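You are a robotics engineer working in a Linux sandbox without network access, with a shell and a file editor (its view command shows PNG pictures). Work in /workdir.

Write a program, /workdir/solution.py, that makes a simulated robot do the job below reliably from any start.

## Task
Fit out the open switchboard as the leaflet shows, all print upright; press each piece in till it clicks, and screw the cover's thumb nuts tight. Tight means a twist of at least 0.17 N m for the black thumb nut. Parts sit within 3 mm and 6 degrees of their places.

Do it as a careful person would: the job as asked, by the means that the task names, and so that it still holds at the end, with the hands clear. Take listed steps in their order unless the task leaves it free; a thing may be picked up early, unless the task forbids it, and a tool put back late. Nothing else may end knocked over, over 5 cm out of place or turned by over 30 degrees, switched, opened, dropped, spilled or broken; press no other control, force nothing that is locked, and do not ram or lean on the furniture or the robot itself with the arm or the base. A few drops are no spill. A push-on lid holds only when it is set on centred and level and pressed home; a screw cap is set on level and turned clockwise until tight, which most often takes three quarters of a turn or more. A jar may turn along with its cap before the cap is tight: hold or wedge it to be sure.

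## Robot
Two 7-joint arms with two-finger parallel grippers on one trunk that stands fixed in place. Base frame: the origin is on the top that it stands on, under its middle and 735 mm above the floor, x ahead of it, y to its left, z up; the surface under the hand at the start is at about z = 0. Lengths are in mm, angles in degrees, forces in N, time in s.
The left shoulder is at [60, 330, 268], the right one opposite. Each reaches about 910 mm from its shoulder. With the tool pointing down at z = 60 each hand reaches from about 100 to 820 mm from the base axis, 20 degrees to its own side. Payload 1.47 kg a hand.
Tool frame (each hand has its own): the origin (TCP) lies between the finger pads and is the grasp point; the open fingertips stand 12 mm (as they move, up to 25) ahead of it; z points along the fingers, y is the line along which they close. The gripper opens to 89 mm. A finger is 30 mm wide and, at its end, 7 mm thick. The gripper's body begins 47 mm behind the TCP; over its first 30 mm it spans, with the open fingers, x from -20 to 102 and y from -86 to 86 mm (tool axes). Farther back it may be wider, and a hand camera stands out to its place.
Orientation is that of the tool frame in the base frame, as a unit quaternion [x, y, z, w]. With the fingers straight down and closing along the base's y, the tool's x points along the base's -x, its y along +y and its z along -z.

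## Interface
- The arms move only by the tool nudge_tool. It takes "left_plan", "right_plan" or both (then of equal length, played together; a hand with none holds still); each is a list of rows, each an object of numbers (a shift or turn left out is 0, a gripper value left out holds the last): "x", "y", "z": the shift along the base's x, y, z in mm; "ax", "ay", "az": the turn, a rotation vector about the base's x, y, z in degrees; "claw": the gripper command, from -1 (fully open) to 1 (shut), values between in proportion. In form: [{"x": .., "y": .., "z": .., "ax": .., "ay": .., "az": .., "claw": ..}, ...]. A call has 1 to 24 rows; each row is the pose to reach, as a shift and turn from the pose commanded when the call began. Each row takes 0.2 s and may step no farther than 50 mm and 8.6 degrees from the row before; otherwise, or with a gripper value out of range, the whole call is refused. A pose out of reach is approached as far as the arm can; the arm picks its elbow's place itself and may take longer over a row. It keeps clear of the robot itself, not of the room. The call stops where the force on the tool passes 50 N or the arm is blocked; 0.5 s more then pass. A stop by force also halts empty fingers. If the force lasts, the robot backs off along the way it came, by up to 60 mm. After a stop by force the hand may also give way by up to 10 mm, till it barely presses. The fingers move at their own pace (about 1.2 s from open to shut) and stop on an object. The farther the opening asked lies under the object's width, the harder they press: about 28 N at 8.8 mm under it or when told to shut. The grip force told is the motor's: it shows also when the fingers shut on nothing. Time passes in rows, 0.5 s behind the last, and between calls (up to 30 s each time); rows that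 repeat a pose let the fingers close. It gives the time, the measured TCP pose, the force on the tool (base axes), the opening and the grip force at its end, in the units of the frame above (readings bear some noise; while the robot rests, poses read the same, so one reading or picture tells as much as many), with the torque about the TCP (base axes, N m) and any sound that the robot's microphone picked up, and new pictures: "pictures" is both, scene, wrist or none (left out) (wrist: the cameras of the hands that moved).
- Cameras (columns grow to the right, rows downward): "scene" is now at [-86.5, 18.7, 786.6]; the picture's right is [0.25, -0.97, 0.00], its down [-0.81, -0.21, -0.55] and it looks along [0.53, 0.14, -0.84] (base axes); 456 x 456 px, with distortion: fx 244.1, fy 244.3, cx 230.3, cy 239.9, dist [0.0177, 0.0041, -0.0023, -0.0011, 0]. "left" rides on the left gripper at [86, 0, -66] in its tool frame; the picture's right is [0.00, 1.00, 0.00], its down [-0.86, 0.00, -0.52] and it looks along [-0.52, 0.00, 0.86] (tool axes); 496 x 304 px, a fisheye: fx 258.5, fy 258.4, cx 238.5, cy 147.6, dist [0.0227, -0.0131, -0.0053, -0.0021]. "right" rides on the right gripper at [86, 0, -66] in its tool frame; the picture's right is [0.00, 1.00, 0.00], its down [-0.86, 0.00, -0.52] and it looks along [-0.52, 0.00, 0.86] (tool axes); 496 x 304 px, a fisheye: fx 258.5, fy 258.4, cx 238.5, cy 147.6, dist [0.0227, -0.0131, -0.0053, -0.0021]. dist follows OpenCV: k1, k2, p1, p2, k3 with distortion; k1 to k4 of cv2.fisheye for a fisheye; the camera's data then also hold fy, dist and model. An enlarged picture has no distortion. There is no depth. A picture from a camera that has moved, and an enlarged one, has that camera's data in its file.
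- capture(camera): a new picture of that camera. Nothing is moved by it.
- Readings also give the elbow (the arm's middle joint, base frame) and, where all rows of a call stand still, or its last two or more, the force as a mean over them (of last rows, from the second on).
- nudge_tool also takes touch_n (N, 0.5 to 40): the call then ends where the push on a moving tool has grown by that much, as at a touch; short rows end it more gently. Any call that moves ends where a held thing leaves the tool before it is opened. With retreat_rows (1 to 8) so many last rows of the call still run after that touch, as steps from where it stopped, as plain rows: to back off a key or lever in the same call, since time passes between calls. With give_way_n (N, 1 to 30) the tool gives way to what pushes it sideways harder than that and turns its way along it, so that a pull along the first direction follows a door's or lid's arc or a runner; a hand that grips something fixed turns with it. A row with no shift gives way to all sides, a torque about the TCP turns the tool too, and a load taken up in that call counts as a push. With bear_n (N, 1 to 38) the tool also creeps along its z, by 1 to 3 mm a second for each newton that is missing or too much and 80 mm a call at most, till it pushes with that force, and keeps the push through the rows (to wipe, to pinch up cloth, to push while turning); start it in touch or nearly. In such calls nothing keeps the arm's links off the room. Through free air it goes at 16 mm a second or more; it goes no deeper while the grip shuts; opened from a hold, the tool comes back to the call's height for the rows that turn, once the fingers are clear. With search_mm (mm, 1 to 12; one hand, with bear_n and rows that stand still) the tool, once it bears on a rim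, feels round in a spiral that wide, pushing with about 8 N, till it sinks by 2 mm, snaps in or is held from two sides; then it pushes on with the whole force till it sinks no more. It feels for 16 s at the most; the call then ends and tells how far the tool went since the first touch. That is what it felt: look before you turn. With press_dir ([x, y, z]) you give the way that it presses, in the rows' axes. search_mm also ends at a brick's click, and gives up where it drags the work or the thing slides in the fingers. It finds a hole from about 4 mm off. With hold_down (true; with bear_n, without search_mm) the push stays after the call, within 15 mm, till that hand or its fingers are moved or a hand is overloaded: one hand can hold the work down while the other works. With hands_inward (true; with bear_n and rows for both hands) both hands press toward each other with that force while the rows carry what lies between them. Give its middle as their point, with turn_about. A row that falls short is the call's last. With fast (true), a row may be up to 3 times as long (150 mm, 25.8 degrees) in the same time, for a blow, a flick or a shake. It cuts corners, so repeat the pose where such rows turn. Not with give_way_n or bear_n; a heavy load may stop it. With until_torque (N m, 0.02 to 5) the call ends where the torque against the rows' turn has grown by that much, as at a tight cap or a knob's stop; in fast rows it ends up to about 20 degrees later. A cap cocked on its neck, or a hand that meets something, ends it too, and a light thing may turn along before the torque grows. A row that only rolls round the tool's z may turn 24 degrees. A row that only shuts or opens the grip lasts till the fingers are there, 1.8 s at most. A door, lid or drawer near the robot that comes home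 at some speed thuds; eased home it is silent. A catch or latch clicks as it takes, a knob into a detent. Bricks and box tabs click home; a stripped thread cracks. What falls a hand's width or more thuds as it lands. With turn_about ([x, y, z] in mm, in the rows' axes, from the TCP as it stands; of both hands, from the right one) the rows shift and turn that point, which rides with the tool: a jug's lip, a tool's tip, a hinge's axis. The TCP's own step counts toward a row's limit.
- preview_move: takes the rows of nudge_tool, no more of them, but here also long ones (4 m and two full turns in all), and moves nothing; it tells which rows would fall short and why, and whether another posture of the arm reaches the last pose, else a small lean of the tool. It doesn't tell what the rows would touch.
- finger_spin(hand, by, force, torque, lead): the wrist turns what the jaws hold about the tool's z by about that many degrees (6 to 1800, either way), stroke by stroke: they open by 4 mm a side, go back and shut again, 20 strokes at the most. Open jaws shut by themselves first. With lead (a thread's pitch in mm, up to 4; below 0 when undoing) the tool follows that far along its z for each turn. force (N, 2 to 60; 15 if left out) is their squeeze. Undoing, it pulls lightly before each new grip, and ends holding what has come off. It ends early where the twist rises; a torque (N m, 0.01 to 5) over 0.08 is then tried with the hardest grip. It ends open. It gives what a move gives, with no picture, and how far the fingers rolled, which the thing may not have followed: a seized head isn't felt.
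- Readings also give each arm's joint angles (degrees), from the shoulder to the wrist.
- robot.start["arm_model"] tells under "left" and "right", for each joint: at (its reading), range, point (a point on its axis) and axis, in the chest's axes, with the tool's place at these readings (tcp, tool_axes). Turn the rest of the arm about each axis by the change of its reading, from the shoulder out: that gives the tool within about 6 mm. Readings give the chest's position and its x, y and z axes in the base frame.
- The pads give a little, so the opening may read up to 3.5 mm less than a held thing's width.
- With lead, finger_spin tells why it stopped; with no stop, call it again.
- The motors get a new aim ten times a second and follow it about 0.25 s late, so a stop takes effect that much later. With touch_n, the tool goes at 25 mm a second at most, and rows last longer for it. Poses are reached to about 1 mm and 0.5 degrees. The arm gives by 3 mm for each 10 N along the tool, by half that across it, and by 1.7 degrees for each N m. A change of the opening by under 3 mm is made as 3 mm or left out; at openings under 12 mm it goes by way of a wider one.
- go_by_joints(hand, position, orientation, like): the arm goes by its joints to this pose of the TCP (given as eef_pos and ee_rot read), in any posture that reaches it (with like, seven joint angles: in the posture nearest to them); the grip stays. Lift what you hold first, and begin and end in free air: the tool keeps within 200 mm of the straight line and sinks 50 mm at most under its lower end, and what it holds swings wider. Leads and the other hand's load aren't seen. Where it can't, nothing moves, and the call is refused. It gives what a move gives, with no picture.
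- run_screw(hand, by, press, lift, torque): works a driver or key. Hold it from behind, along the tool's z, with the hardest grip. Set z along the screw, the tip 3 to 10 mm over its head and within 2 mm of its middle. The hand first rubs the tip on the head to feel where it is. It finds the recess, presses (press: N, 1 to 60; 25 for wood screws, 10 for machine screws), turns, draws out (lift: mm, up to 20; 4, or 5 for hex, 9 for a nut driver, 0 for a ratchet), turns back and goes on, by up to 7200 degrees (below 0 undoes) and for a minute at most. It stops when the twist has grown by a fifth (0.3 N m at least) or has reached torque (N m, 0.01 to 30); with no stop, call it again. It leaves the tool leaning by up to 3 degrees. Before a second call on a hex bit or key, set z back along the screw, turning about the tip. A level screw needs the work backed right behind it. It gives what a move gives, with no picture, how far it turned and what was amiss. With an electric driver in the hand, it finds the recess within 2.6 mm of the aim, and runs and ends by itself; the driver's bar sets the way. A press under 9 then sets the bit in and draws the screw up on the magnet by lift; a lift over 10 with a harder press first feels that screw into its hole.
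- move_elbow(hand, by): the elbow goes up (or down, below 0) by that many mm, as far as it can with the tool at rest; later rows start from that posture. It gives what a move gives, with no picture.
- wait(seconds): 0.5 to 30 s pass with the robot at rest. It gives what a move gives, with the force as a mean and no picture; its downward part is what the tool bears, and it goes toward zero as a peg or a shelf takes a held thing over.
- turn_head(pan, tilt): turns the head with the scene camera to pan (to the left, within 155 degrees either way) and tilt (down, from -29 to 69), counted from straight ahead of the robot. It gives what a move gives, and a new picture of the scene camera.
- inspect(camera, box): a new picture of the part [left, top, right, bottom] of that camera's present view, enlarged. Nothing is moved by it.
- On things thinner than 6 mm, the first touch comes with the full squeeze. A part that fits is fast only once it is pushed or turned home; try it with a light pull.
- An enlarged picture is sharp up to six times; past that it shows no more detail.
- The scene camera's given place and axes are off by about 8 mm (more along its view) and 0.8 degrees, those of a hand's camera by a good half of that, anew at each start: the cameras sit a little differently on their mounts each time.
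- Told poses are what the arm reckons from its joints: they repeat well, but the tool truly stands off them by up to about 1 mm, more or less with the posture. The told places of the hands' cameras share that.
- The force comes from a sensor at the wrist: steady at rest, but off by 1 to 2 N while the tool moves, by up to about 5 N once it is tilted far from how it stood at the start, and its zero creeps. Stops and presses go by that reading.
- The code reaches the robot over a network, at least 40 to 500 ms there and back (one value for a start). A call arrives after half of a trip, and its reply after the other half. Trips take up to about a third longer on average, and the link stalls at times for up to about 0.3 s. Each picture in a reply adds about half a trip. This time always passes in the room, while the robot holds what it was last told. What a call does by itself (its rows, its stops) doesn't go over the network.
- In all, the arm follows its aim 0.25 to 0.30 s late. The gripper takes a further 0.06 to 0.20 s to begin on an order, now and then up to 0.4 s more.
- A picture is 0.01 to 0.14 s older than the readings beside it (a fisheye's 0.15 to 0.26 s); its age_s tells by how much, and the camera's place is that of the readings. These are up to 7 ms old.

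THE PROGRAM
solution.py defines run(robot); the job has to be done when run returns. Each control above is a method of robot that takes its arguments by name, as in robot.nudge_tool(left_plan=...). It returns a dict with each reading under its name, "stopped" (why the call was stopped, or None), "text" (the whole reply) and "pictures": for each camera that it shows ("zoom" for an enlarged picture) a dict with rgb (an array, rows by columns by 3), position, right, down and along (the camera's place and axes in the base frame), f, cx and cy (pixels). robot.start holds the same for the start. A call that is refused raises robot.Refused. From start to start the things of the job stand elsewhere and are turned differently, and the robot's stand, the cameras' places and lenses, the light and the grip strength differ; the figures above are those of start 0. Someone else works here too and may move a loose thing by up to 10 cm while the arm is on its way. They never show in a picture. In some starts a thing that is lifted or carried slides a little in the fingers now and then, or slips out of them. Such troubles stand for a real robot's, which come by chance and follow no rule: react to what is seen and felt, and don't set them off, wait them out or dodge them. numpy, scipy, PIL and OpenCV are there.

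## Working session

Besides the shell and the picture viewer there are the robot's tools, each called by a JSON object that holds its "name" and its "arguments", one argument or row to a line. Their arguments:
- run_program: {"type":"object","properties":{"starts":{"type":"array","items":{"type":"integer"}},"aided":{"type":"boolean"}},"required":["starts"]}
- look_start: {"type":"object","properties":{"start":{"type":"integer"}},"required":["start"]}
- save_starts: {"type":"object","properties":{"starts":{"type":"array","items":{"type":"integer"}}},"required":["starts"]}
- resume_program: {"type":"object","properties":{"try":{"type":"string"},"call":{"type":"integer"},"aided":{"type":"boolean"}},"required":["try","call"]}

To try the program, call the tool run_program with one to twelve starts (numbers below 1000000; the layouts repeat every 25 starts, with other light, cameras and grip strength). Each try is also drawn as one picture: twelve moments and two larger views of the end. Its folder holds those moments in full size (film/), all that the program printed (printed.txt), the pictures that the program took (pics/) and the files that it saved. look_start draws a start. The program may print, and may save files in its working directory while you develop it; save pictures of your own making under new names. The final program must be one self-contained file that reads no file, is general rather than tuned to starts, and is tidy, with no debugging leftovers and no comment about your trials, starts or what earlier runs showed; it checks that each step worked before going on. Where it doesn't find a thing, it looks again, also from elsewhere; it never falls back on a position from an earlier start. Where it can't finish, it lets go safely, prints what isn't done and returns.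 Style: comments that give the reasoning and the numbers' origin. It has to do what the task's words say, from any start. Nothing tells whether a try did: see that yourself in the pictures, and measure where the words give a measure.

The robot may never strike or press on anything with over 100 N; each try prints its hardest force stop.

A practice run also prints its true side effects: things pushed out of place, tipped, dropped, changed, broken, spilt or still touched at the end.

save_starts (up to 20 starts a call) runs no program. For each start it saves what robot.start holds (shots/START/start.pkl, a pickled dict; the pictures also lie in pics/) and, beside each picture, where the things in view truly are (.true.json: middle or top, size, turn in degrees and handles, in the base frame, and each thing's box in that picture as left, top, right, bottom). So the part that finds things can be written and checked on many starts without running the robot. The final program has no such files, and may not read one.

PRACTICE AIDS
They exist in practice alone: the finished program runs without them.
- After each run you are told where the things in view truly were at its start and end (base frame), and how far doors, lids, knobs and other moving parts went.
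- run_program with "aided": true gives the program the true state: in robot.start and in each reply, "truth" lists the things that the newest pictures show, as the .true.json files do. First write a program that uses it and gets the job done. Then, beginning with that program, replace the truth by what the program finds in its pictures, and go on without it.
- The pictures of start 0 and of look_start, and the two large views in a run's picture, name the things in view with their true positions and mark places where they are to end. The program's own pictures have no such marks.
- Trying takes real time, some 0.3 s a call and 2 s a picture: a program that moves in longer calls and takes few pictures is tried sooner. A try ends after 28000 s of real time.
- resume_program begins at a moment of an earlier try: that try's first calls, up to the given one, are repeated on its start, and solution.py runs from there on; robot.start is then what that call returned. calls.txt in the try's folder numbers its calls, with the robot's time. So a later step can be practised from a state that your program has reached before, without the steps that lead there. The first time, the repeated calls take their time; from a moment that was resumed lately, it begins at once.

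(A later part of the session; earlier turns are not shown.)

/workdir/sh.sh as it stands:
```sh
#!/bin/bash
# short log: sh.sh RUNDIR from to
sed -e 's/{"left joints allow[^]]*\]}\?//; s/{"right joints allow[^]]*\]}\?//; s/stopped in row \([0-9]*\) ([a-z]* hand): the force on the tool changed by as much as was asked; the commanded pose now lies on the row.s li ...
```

View /workdir/v/a.png

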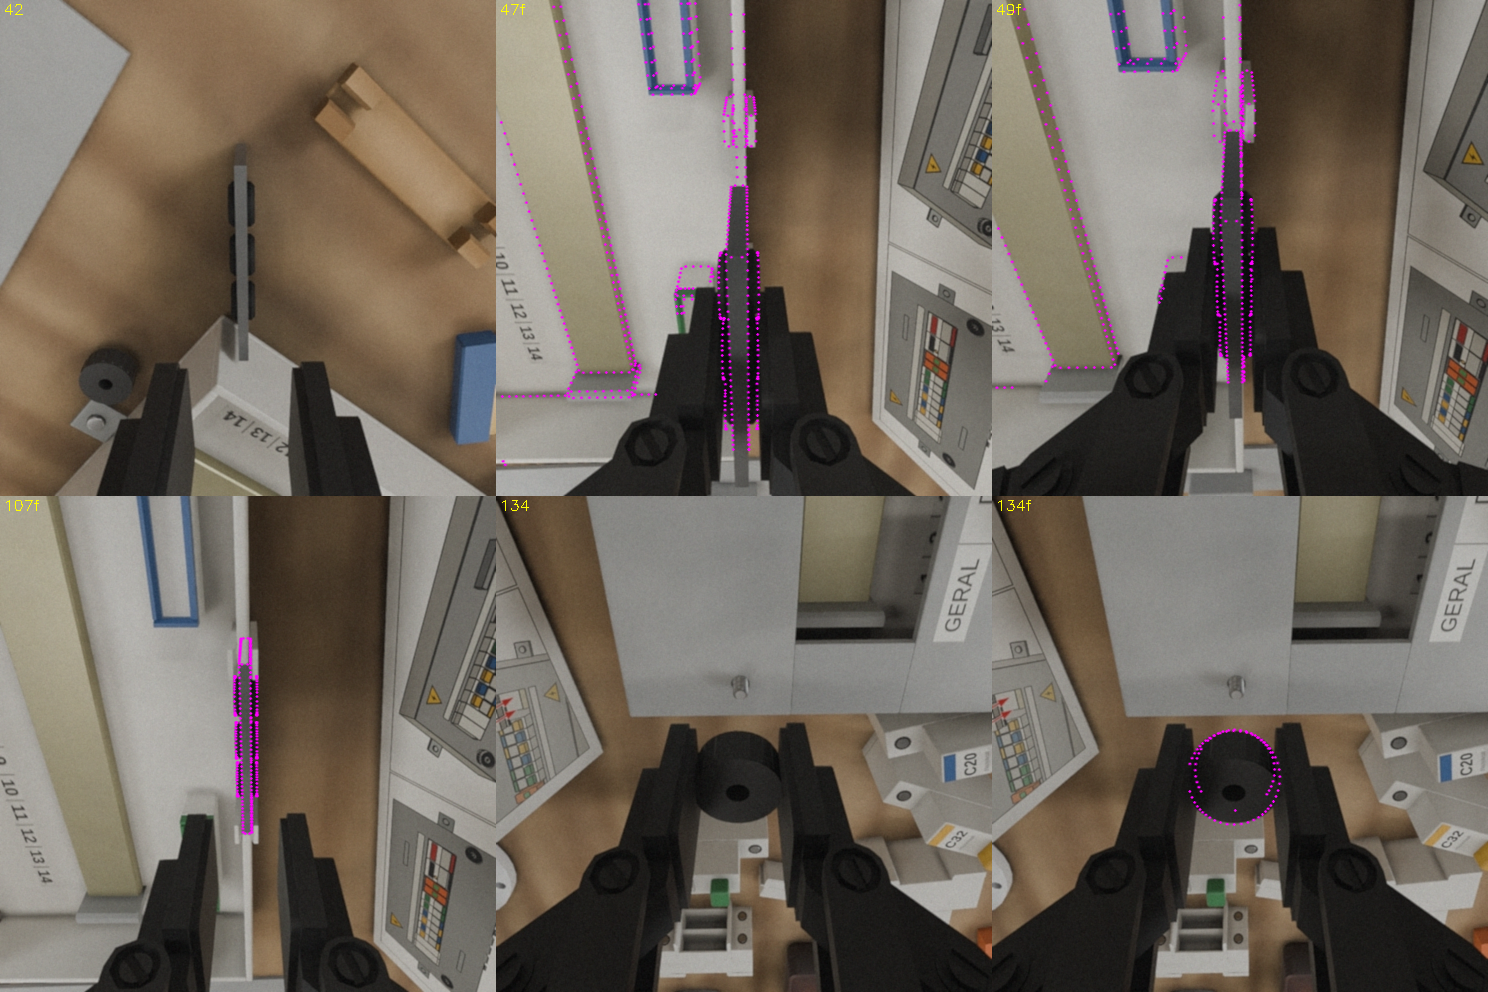

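View /workdir/v/leaf0.png

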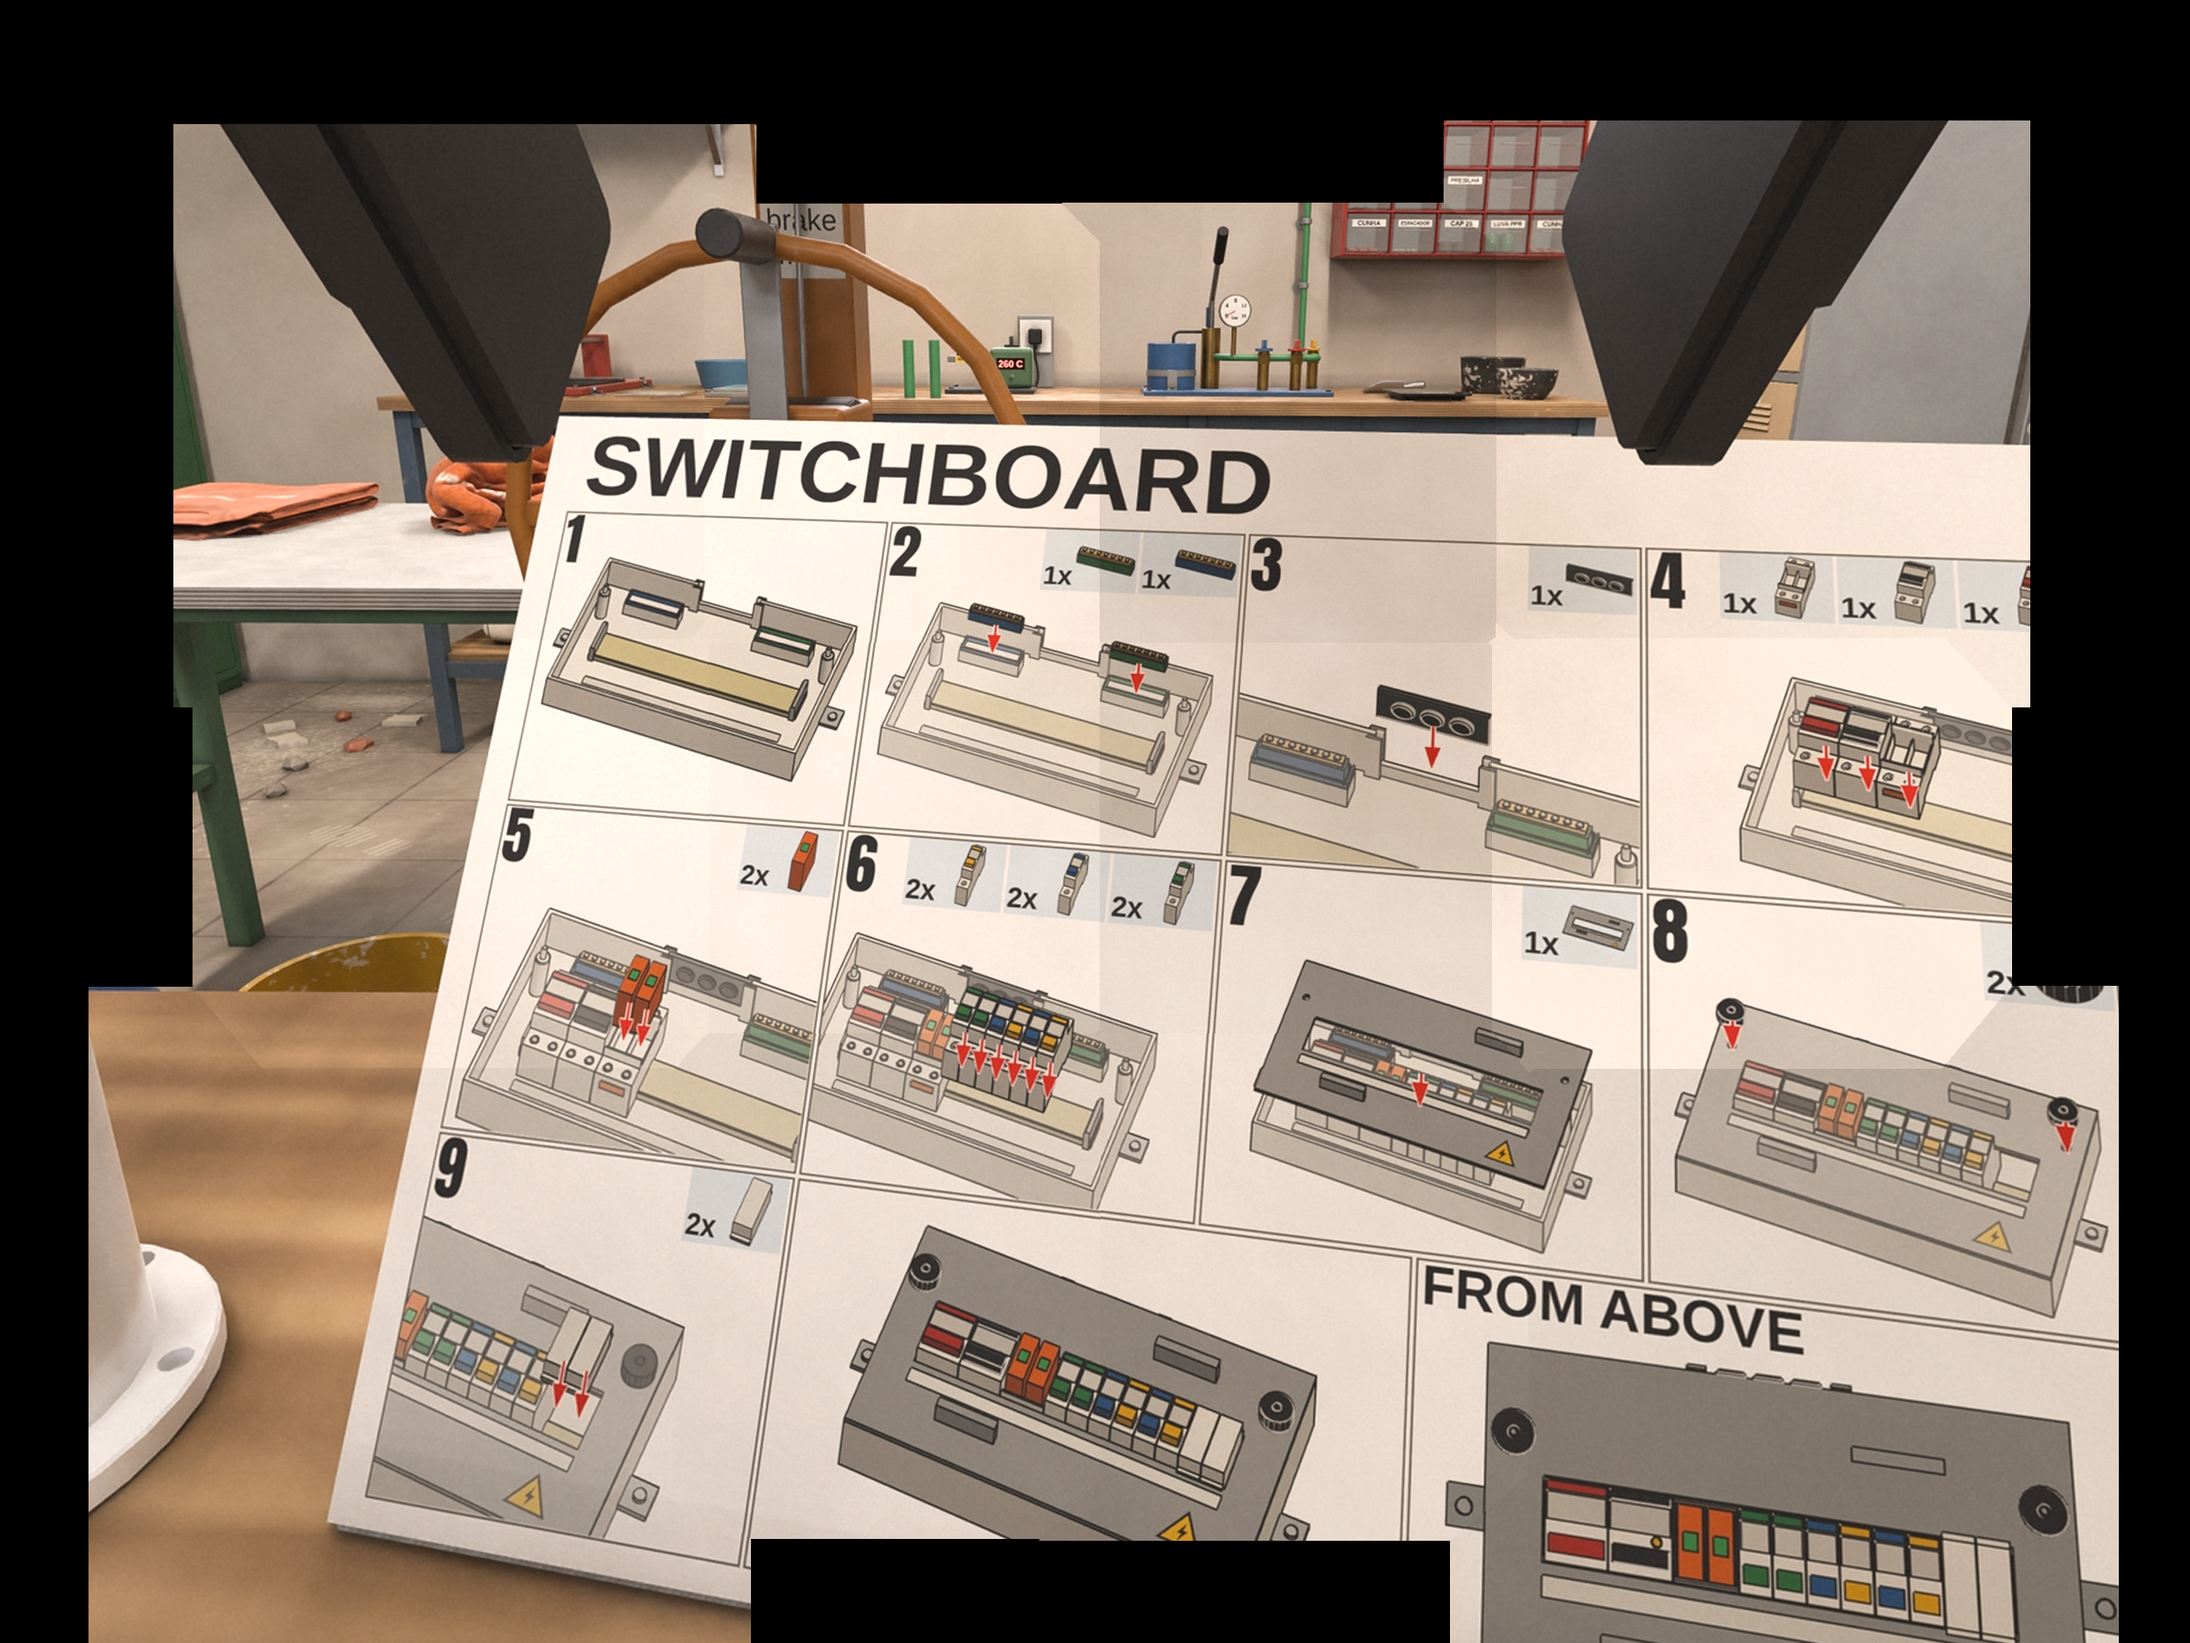

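```bash
cd /workdir && ./sh.sh runs/021_start8 39 84 170 | grep -v 'go_by_\|miss\|open'; ./sh.sh runs/021_start1 39 145 150 | grep  'TROUBLE\|sight\|PICK\|heard\|LOOK\|fit ins'; grep -h 'fit insert\|fit hand' runs/018_start0/printed.txt
```

```text
[39] box [508.3 367.8   0. ] [ 0.   0.  44.9] [(array([5.5, 0.1, 0.8]), array([-1.6, -6.4,  3. ])), (array([-3.7, -1.6,  0.2]), array([ 5.7, -3.8,  2.3]))]
[39] PICK entry plate left [699.8 271.8  17.1] score 2.00 merit 1.00 w 9 o 23 z [  0.  -0. -10.]
[43]   t88 nudge_ l {'touch_n': 8} [699.8 272.   34.7] [  68.1 -203.    34.7] F [0.1, -0.5, 0.0] o 22.8 g 0.0  
[45]   t91 nudge_ l  [699.3 272.  134.9] [  67.7 -202.7  134.9] F [0.1, -0.5, -1.3] o 10.0 g 27.9  
[45] INSERT entry plate real 214 cpu 23
[47]    sight entry plate 0.84 col 0.89 tool on piece [-0.4 -0.4 -0.4] [-0.8 -0.1 -0.2]
[47]    fit aim box 0.62 shift [-0.2  0.4 -0.5] turn [0.  0.  0.1]
[48]   t97 nudge_ l {'touch_n': 8} [444.9 431.7  90.9] [ 0.2 90.  90.9] F [-0.1, 0.0, -0.7] o 10.0 g 27.7  
[49]    sight entry plate 0.85 col 0.89 tool on piece [-0.9 -0.5  0.7] [-0.9  0.1 -0.3]
[49]    fit aim box 0.68 shift [ 0.1 -0.5  0.5] turn [ 0.  -0.   0.1]
[50]   t98 nudge_ l {'touch_n': 8} [444.7 432.1  89.6] [ 0.3 90.4 89.6] F [-0.2, -0.2, -0.4] o 10.0 g 27.7  
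[51]   t100 nudge_ l {'touch_n': 5} [445.  431.9  52.8] [ 0.4 90.1 52.8] F [-0.6, -0.1, 0.5] o 10.0 g 28.3 stopped in row 2 (left hand): TOUCH 
[52]   t103 nudge_ l {'bear_n': 10, 'give_way_n': 2} [444.9 432.   52.7] [ 0.4 90.2 52.7] F [-0.3, -1.6, 10.5] o 10.0 g 27.5  
[53]   t105 nudge_ l {'bear_n': 20, 'give_way_n': 2} [444.9 431.9  52.6] [ 0.3 90.2 52.6] F [0.9, 1.0, 17.1] o 10.0 g 27.6  
[54]   t107 nudge_ l {'bear_n': 30, 'give_way_n': 2} [444.7 431.9  52.4] [ 0.2 90.3 52.4] F [-1.1, -1.2, 30.6] o 10.0 g 27.3  
[55]   t110 nudge_ l {'bear_n': 36, 'give_way_n': 2} [444.7 431.9  52. ] [ 0.2 90.3 52. ] F [-2.0, -1.4, 37.3] o 10.0 g 28.3  
[56]   t112 nudge_ l {'bear_n': 1, 'give_way_n': 1} [443.8 431.4  52.2] [-0.8 90.6 52.2] F [3.1, 0.9, 0.2] o 10.0 g 28.0  
[57]   t114 nudge_ l {'touch_n': 4} [443.8 431.4  56.7] [-0.8 90.6 56.7] F [3.9, 1.1, -2.3] o 10.0 g 27.7  
[58]   t115 nudge_ l {'touch_n': 5} [443.8 431.3  54.2] [-0.9 90.5 54.2] F [3.1, 0.8, 0.5] o 10.0 g 28.4  
[60]   t118 nudge_ l  [441.7 429.9 133.8] [ -3.4  91.  133.8] F [-0.2, -0.2, -0.5] o 17.2 g 0.0  
[61]    fit insert entry plate 0.77 shift [-2.4  0.4  3.6] turn [-0.5  1.4 -0.1]
[61] PICK cover left [783.2 589.   11. ] score 1.80 merit 0.80 w 8 o 22 z [  0.   0. -10.]
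[65]   t127 nudge_ l {'touch_n': 8} [696.7 589.9  29.3] [290.2  24.4  29.3] F [0.2, -0.1, 0.9] o 22.4 g 0.1  
[66] TROUBLE At the cover the fingers stopped at 0.0 mm on the cover
[68]   t132 nudge_ l  [696.1 589.9 132.9] [289.8  24.8 132.9] F [0.2, 0.1, -0.1] o 10.0 g 0.1  
[68] LOOKAROUND [696.3 590.1  28.4]
[76]    check cover 0.16 col 0.69 [4.  0.4 0. ] [-0.   0.  -0.8]
[76]    check nut 0.57 col 0.69 [ 0.4 -0.7 -0. ] [-0.  0. -0.]
[76] PICK nut left [714.5 364.1   8.5] score 1.58 merit 0.58 w 25.0 o 39.0 z [  0.  -0. -10.]
[80]   t158 nudge_ l {'touch_n': 8} [714.  364.6  26.5] [ 143.5 -147.4   26.5] F [0.3, -0.1, -0.4] o 38.7 g 0.0  
[82]   t161 nudge_ l  [713.5 364.9 126.7] [ 143.3 -146.9  126.7] F [0.1, -0.5, -1.1] o 24.4 g 28.0  
[82] PUTDOWN
[83]    sight nut 0.84 col 0.83 tool on piece [1.6 0.  0.1] [-0.  39.1 -0. ]
[83] TROUBLE At the cover there is no place to set the nut down
[83] PUTDOWN
[84]    sight nut 0.84 col 0.87 tool on piece [ 1.9 -0.2  0.1] [-0.1 40.1 -0.1]
[84] TROUBLE At the cover there is no place to set the nut down
[84] PUTDOWN
[39] PICK entry plate left [694.1 365.2  17.1] score 2.00 merit 1.00 w 9 o 23 z [  0.   0. -10.]
[47]    sight entry plate 0.83 col 0.89 tool on piece [-4.1 -0.3  1.4] [ 0.  -8.7 -0. ]
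[49]    sight entry plate 0.83 col 0.89 tool on piece [-4.2 -0.5  2.6] [ 0.1 -7.  -0.2]
[52] TROUBLE At the entry plate the entry plate has met something on its way in
[55]    sight entry plate 0.84 col 0.89 tool on piece [-3.9 -0.3  2.7] [ 0.2 -6.6 -0. ]
[57]    sight entry plate 0.88 col 0.89 tool on piece [-4.3 -0.7  2.8] [ 0.2 -5.  -0.2]
[60] TROUBLE At the entry plate the entry plate has met something on its way in
[61] TROUBLE At the entry plate the left hand stopped short: None
[63]    sight entry plate 0.88 col 0.89 tool on piece [-3.9 -0.7  2.6] [ 0.1 -4.2 -0.1]
[65]    sight entry plate 0.86 col 0.87 tool on piece [-6.5 -0.7  3. ] [-0.4 -0.7 -0.1]
[65] TROUBLE At the entry plate the entry plate sits badly in the fingers
[67]    sight entry plate 0.84 col 0.89 tool on piece [-4.5 -0.5  2.3] [ 0.1 -9.1  0. ]
[70]    sight entry plate 0.82 col 0.88 tool on piece [-4.8 -0.1  3.5] [ 0.1 -5.  -0.1]
[70] TROUBLE At the entry plate something is under the entry plate
[72]    sight entry plate 0.78 col 0.88 tool on piece [-5.  -0.3  4.3] [  0. -10.  -0.]
[75]    sight entry plate 0.83 col 0.87 tool on piece [-5.2 -0.   3.8] [ 0.3 -5.3 -0.3]
[75] TROUBLE At the entry plate something is under the entry plate
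[77]    sight entry plate 0.82 col 0.88 tool on piece [-4.6 -0.3  4.6] [ 0.2 -8.7 -0.2]
[78] TROUBLE At the entry plate the entry plate has left the fingers
[80] LOOKAROUND [ 251.  -140.9  120.1]
[91] PICK entry plate left [ 270.4 -131.1   17.1] score 2.00 merit 1.00 w 9 o 23 z [  0.  -0. -10.]
[100]    sight entry plate 0.78 col 0.89 tool on piece [-0.8 -0.4  1.4] [ 0.1  0.5 -0.2]
[102]    sight entry plate 0.82 col 0.88 tool on piece [-1.2 -0.5  3. ] [ 0.1  0.9 -0.1]
[115]    fit insert entry plate 0.76 shift [-3.   1.3  2.6] turn [-0.4  1.3 -0.5]
[115] PICK cover left [758.4 566.6  11. ] score 1.80 merit 0.80 w 8 o 22 z [  0.  -0. -10.]
[122]    sight cover 0.82 col 0.91 tool on piece [-2.2 -1.9 -0.5] [-0.3  0.9  0.2]
[125]    sight cover 0.78 col 0.94 tool on piece [-0.9 -0.3  0.4] [ 0.1  0.5 -0.2]
[127]    sight cover 0.81 col 0.92 tool on piece [-1.5 -0.3 -0. ] [-0.   0.7 -0.1]
[135]    fit insert cover 0.70 shift [-1.8  1.4  0.8] turn [-0.1 -0.1  0.3]
[135] PICK nut left [696.9 440.8   8.5] score 2.00 merit 1.00 w 25 o 39 z [ -0.   0. -10.]
[143]    sight nut 0.85 col 0.92 tool on piece [-0.1 -0.6 -0.5] [-0.2 38.  -0.1]
[143] TROUBLE At the nut the nut sits badly in the fingers
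[144]    sight nut 0.85 col 0.92 tool on piece [ 0.2 -0.6 -0.5] [-0.1 38.  -0.1]
[144] TROUBLE At the nut there is no place to set the nut down
[145]    sight nut 0.85 col 0.92 tool on piece [ 0.2 -0.6 -0.6] [-0.1 38.  -0.1]
[145] TROUBLE At the nut there is no place to set the nut down
[55]    fit hand_over surge base 0.70 shift [ 0.5  0.1 -2.8] turn [ 0.1 -0.1  0.2]
[61]    fit insert surge base 0.65 shift [-0.3  0.3 -1.2] turn [ 0.2 -0.2 -0.5]
[61]    fit insert box 0.67 shift [-1.1  0.2  0. ] turn [ 0.  -0.1 -0. ]
[70]    fit insert surge base 0.62 shift [ 1.5 -0.6  0.7] turn [-0.3  0.2 -0.1]
[91]    fit hand_over cartridge 0.98 shift [ 0.3 -0.6 -1.1] turn [ 0.1 -0.3  0. ]
[97]    fit insert cartridge 0.94 shift [-0.8  0.6  1. ] turn [-0.  -0.1 -0.2]
[97]    fit insert box 0.66 shift [-0.5 -0.1  0.8] turn [ 0.  -0.1 -0. ]
[106]    fit insert cartridge 0.97 shift [0.2 0.5 2.3] turn [ 0.1  0.1 -0.1]
[123]    fit hand_over cartridge 0.95 shift [ 0.7 -1.4 -1.8] turn [-0.6  0.2  0.4]
[129]    fit insert cartridge 0.94 shift [-0.4  0.5 -0.5] turn [-0.4  0.3 -0. ]
[129]    fit insert box 0.66 shift [-0.6  0.2 -0. ] turn [-0.  -0.1  0. ]
[138]    fit insert cartridge 0.93 shift [0.9 0.1 2.9] turn [-0.1 -1.1 -0. ]
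[147]    fit insert green breaker 0.83 shift [ 1.5 -0.1 -2. ] turn [ 0.   0.  -0.3]
[147]    fit insert box 0.69 shift [-0.2 -0.3  0. ] turn [-0.  -0.  -0.4]
[156]    fit insert green breaker 0.77 shift [-0.2  0.3  0.5] turn [ 0.2  2.4 -0.1]
```

```bash
cd /workdir && ls && wc -l src/*.py && cat build.sh
```

```text
base.py
boxfit.pkl
build.sh
cal.pkl
dbg.py
fitbox.py
fitbox2.py
fitcover.py
fitparts.py
fitparts2.py
geo.py
gm.py
kin.py
lab.pkl
lab.py
lay.py
mont.py
mos.py
partfit.pkl
pics
pk.py
pv.py
runs
sh.sh
shots
sol.py
solution.py
src
start0
survey.py
t10.py
t11.py
t12.py
t13.py
t14.py
t15.py
t16.py
t2.py
t3.py
t4.py
t5.py
t6.py
t7.py
t8.py
t9.py
tab.py
tri.py
tv.py
v
x1.py
x2.py
x3.py
   53 src/1_frames.py
  188 src/2_shapes.py
  343 src/3_vision.py
  190 src/4_finding.py
  264 src/5_arms.py
  109 src/6_holds.py
  178 src/7_bench.py
  138 src/8_planner.py
  232 src/9_job.py
 1695 total
#!/bin/bash
cd /workdir; python3 - <<'P'
import glob
open('sol.py','w').write('\n\n'.join(open(f).read() for f in sorted(glob.glob('src/[0-9]*.py'))))
P
if [ "$1" = go ]; then cp sol.py solution.py; elif [ -n "$1" ]; then cat sol.py dbg.py "$@" > solution.py; fi
```

```bash
cd /workdir && cat src/1_frames.py src/2_shapes.py
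```

```text
"""Fits out the switchboard as its leaflet shows.

Both hand cameras are calibrated on the switchboard itself, then every piece is found by
fitting its measured shape to the pictures.  The left hand fits all pieces from above.  A piece
that lies on its side is picked by the right hand and handed over; one that is out of reach or
hemmed in is first moved to a free spot.  Lengths are in mm, angles in degrees, forces in N.
"""
import collections
import functools
import itertools

import cv2
import numpy as np
from numpy.linalg import inv, norm
from scipy.optimize import least_squares
from scipy.spatial.distance import cdist
from scipy.spatial.transform import Rotation

# ---------------------------------------------------------------------------------------------
# Frames: a pose is a 4 x 4 matrix.
# ---------------------------------------------------------------------------------------------
AXES = X, Y, Z = np.eye(3)


def frame(at=(0, 0, 0), turn=(0, 0, 0)):
    """The pose with this origin and this rotation vector."""
    pose = np.eye(4)
    pose[:3, :3] = Rotation.from_rotvec(turn, degrees=True).as_matrix()
    pose[:3, 3] = at
    return pose


def from_axes(at, x, y, z):
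    return np.vstack([np.column_stack([x, y, z, at]), [0, 0, 0, 1]]).astype(float)


def put(pose, points):
    """Points of the pose's own frame, in the outer frame."""
    return np.asarray(points) @ pose[:3, :3].T + pose[:3, 3]


def turned(pose, about, turn):
    """The pose turned about a point; point and rotation vector are in the outer frame."""
    return frame(about, turn) @ frame(-np.asarray(about)) @ pose


def turn_between(a, b):
    """The rotation vector, in the outer frame, that takes pose a to pose b."""
    return Rotation.from_matrix(b[:3, :3] @ a[:3, :3].T).as_rotvec(degrees=True)


def unit(v):
    return v / (norm(v, axis=-1, keepdims=True) + 1e-9)
# ---------------------------------------------------------------------------------------------
# Shapes.  All sizes are measured from enlarged pictures, to about 0.2 mm.
# ---------------------------------------------------------------------------------------------
COLOURS = WOOD, WHITE, DARK, ORANGE, RED, YELLOW, GREEN, BLUE, KHAKI, RUST, METAL = range(11)


class Solid:
    """A shape made of blocks (colour, x0, x1, y0, y1, z0, z1), with an eighth entry for the
    axis of a round one.  A later block paints over an earlier one, which makes labels."""

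    def __init__(self, blocks, step=3.0):
        spans = np.array([block[1:7] for block in blocks], float).reshape(-1, 3, 2)
        self.mid, self.half = spans.mean(2), np.ptp(spans, axis=2) / 2
        self.paint = np.array([block[0] for block in blocks])
        self.radial = np.array([1 - AXES[b[7]] if len(b) > 7 else 0 * X for b in blocks])
        self.low, self.high = spans.min((0, 2)), spans.max((0, 2))
        self.centre, self.radius = (self.low + self.high) / 2, norm(self.high - self.low) / 2
        self.blocks, self.step = blocks, step

    def block_at(self, points):
        """The index of the last block that holds each point, or -1."""
        q = (points[:, None] - self.mid) / self.half
        inside = (abs(q) < 1).all(2) & (norm(q * self.radial, axis=2) < 1)
        return np.where(inside, np.arange(len(self.mid)), -1).max(1)

    def _grid(self, block, fixed):
        """Points on a block with the given axes held at +-1, and the normals of those faces."""
        counts = np.ceil(2 * self.half[block] / self.step).astype(int)
        ticks = [[fixed[a]] if a in fixed else (np.arange(n) + .5) / n * 2 - 1
                 for a, n in enumerate(counts)]
        q = np.array(list(itertools.product(*ticks)), float)
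        radial = self.radial[block]
        outward = unit(q * radial)
        q = q * (1 - radial) + outward * abs(q * radial).max(1, keepdims=True)
        normals = [outward if radial[a] else np.tile(AXES[a] * side, (len(q), 1))
                   for a, side in fixed.items()]
        return self.mid[block] + q * self.half[block], normals

    def faces(self):
        """Points on the outer faces: position, normal, colour and the area each stands for."""
        found = []
        for block, axis, side in itertools.product(range(len(self.mid)), range(3), (-1, 1)):
            p, (n,) = self._grid(block, {axis: side})
            area = 4 * self.half[block].prod() / self.half[block, axis] / len(p)
            bare = (self.block_at(p + .02 * n) < 0) & (self.block_at(p - .02 * n) == block)
            found.append(np.c_[p, n, np.tile([self.paint[block], area], (len(p), 1))][bare])
        found = np.vstack(found)
        return found[:, :3], found[:, 3:6], found[:, 6].astype(int), found[:, 7]

    def edges(self):
        """Points on creases and colour borders: position and the two faces' normals."""
        found = []
        for block, a in itertools.product(range(len(self.mid)), range(3)):
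            b = (a + 1) % 3
            if self.half[block, (a + 2) % 3] < .7 or self.radial[block, [a, b]].all():
                continue
            for sa, sb in itertools.product((-1, 1), repeat=2):
                p, (n, m) = self._grid(block, {a: sa, b: sb})
                around = np.array([self.block_at(p + .02 * (i * n + j * m))
                                   for i, j in ((-1, -1), (-1, 1), (1, -1), (1, 1))])
                around = np.sort(np.where(around < 0, -1, self.paint[around]), 0)
                filled = (around >= 0).sum(0)
                shows = (filled % 2 == 1) | (filled == 2) & (around[2] != around[3])
                # Only a ridge is seen from where one of its own faces is; the ray test
                # decides for the others.
                found.append(np.c_[p, n, m, filled == 1][shows])
        found = np.vstack(found)
        return found[:, :3], found[:, 3:6], found[:, 6:9], found[:, 9] > 0

    def skin(self):
        return np.vstack([self.faces[0], self.edges[0]])

    def hides(self, points, eye):
        """Whether the solid lies between each point and the eye (both in its own frame)."""
        ray = (eye - points).astype(np.float32)
        start = (points + .4 * unit(ray)).astype(np.float32)
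        half = self.half * (1 - .3 * self.radial)  # the square inside a round block
        enter, leave = 0., 1 - 30 / norm(ray, axis=1)[:, None]  # not the camera's own housing
        for a in range(3):
            pace = 1 / (ray[:, a, None] + 1e-6)
            middle = (self.mid[:, a].astype(np.float32) - start[:, a, None]) * pace
            spread = half[:, a].astype(np.float32) * abs(pace)
            enter, leave = np.maximum(enter, middle - spread), np.minimum(leave, middle + spread)
        return (enter < leave).any(1)

    def distance(self, points):
        """How far each point (in its own frame) is from the blocks; below 0 inside."""
        out = abs(points[:, None] - self.mid) - self.half
        return (norm(np.maximum(out, 0), axis=2) + np.minimum(out.max(2), 0)).min(1)


def rod(colour, x, y, radius, z0, z1):
    return colour, x - radius, x + radius, y - radius, y + radius, z0, z1, 2


def module_body(half):
    """A rail module up to its shoulders.  The frames of all pieces have x along the rail, y
    towards the box's back wall and z up from their underside."""
    poles = (0,) if half < 10 else (-9, 9)
    return ([(WHITE, -half, half, -40, 40, 6, 44)]
            + [(WHITE, -half, half, 18 * s, 40 * s, 0, 6) for s in (-1, 1)]
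            + [rod(METAL, x, y, 4, 43.7, 44) for x in poles for y in (-31, 31)])


def switch(half, colour):
    return Solid(module_body(half) + [
        (WHITE, -half, half, -22.4, 22.4, 44, 66),
        (colour, .7 - half, half - .7, 16.6, 21.7, 65.7, 66),
        (colour, 2.4 - half, half - 2.4, -16.7, -7.3, 66, 74.5)])


def surge_base():
    walls = [(WHITE, x0, x1, -20, 20, 22, 42) for x0, x1 in ((-17.8, -16), (-1.5, 1.5), (16, 17.8))]
    ends = [(WHITE, -17.8, 17.8, y0 * s, y1 * s, 22, top)
            for s in (-1, 1) for y0, y1, top in ((20, 40, 44), (20, 22.5, 56))]
    return Solid([(WHITE, -17.8, 17.8, -40, 40, 6, 22)] + walls + ends + module_body(17.8)[1:]
                 + [(ORANGE, -11.8, 11.8, -40, -39.7, 26.1, 36)])


def terminal_bar(colour):
    return Solid([(colour, -32, 32, -5.5, 5.5, 0, 16.2), (METAL, -29.8, 29.8, -3.2, 3.2, 16.2, 21.1)])


STUDS = (-146.3, 45.6), (146.3, 45.6)
BOX_TOP, RAIL_TOP = 52.1, 11.5
SHAPES = {
    "blue bar": terminal_bar(BLUE),
    "green bar": terminal_bar(GREEN),
    "entry plate": Solid([(DARK, -40, 40, -2, 2, 0, 34.3)]
                         + [(DARK, x - 8, x + 8, -4.5, 4.5, 9.2, 25.2, 1) for x in (-21, 0, 21)], step=2),
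    "main switch": switch(17.8, RED),
    "leakage switch": switch(17.8, DARK),
    "surge base": surge_base(),
    "cartridge": Solid([(ORANGE, -6.9, 6.9, -19.4, 19.4, 0, 49.8),
                        (GREEN, -4, 4, -5, 5, 49.5, 49.8)]),
    "green breaker": switch(8.8, GREEN),
    "blue breaker": switch(8.8, BLUE),
    "yellow breaker": switch(8.8, YELLOW),
    "cover": Solid([(WHITE, -162, 162, 23.5 * s, 93 * s, 0, 3) for s in (-1, 1)]
                   + [(WHITE, 128.5 * s, 162 * s, -23.5, 23.5, 0, 3) for s in (-1, 1)]
                   + [(WHITE, 45 * s, 95 * s, 56 * s, 64 * s, 3, 22) for s in (-1, 1)]
                   + [rod(METAL, x, y, 3.75, 2.7, 3) for x, y in STUDS]
                   + [rod(YELLOW, 110, -72, 7, 2.7, 3)], step=5),
    "nut": Solid([rod(DARK, 0, 0, 12.5, 0, 17)], step=2),
    "blank": Solid([(WHITE, -8.5, 8.5, -22.4, 22.4, 0, 23), (WHITE, -8.5, 8.5, -26.3, 26.3, 8, 10)],
                   step=2),
}
BOX = Solid(
    [(WHITE, -162, 162, -93, 93, 0, 4), (WHITE, -162, 162, -93, -89, 4, BOX_TOP),
     (WHITE, -41, 41, 89, 93, 4, 17.5), (KHAKI, -127, 127, -17.5, 17.5, 4, RAIL_TOP)]
    + [block for s, colour in ((-1, BLUE), (1, GREEN)) for block in (
        (WHITE, 158 * s, 162 * s, -89, 89, 4, BOX_TOP),              # end wall
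        (WHITE, 41 * s, 162 * s, 89, 93, 4, BOX_TOP),                # back wall beside the slot
        (WHITE, 35 * s, 46 * s, 93.6, 96.8, 17.5, BOX_TOP),          # the slot's guides
        (WHITE, 35 * s, 46 * s, 85.4, 88.5, 17.5, BOX_TOP),
        (WHITE, 127 * s, 133 * s, -20, 20, 4, 26.5),                 # the rail's end stop
        (WHITE, 49.6 * s, 120.5 * s, 55.7, 73.1, 4, 25.2),           # the bar's holder and its rim
        (colour, 49.6 * s, 120.5 * s, 55.7, 58, 25.2, 31.3),
        (colour, 49.6 * s, 120.5 * s, 70.8, 73.1, 25.2, 31.3),
        (colour, 49.6 * s, 52 * s, 58, 70.8, 25.2, 31.3),
        (colour, 118.1 * s, 120.5 * s, 58, 70.8, 25.2, 31.3),
        rod(WHITE, 146.3 * s, 45.6, 6.5, 4, BOX_TOP),                # post and stud
        rod(METAL, 146.3 * s, 45.6, 3, BOX_TOP, 65.5),
        (METAL, 162 * s, 184 * s, -11, 11, 0, 3))],                  # the tab it is screwed down by
    step=5)


def fingertip(opening):
    """How far the fingertips stand ahead of the TCP: they swing on an arc as they close."""
    return 25 - .0029 * (opening - 22) ** 2


@functools.lru_cache(None)
def gripper(opening, sweep=0):
    """The hand in its tool frame, drawn out backwards by the way it comes along z."""
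    inner, tip = opening / 2, fingertip(opening)
    blocks = [(-22, 28, -54, 54, -150, -47), (-53, 0, -18, 18, -118, -79),  # body, its rear box
              (28, 109, -14, 14, -98, -63), (-45, 45, -45, 45, -250, -150)]  # camera, wrist
    for s in (-1, 1):
        blocks += [(-15, 15, s * inner, s * (inner + 7), tip - 39, tip),             # pad
                   (-8, 8, s * (inner + 7), s * (inner + 13), tip - 43, tip - 7),    # its backing
                   (-12, 12, s * inner, s * (inner + 18), tip - 50, tip - 36),       # knuckle
                   (-12, 12, s * max(inner - 10, 0), s * (inner + 35), -70, tip - 47),  # links
                   (-12, 12, 0, s * max(55, inner + 45), -90, tip - 58)]
    return Solid([(DARK, *b[:4], b[4] - sweep, b[5]) for b in blocks], step=6)
```

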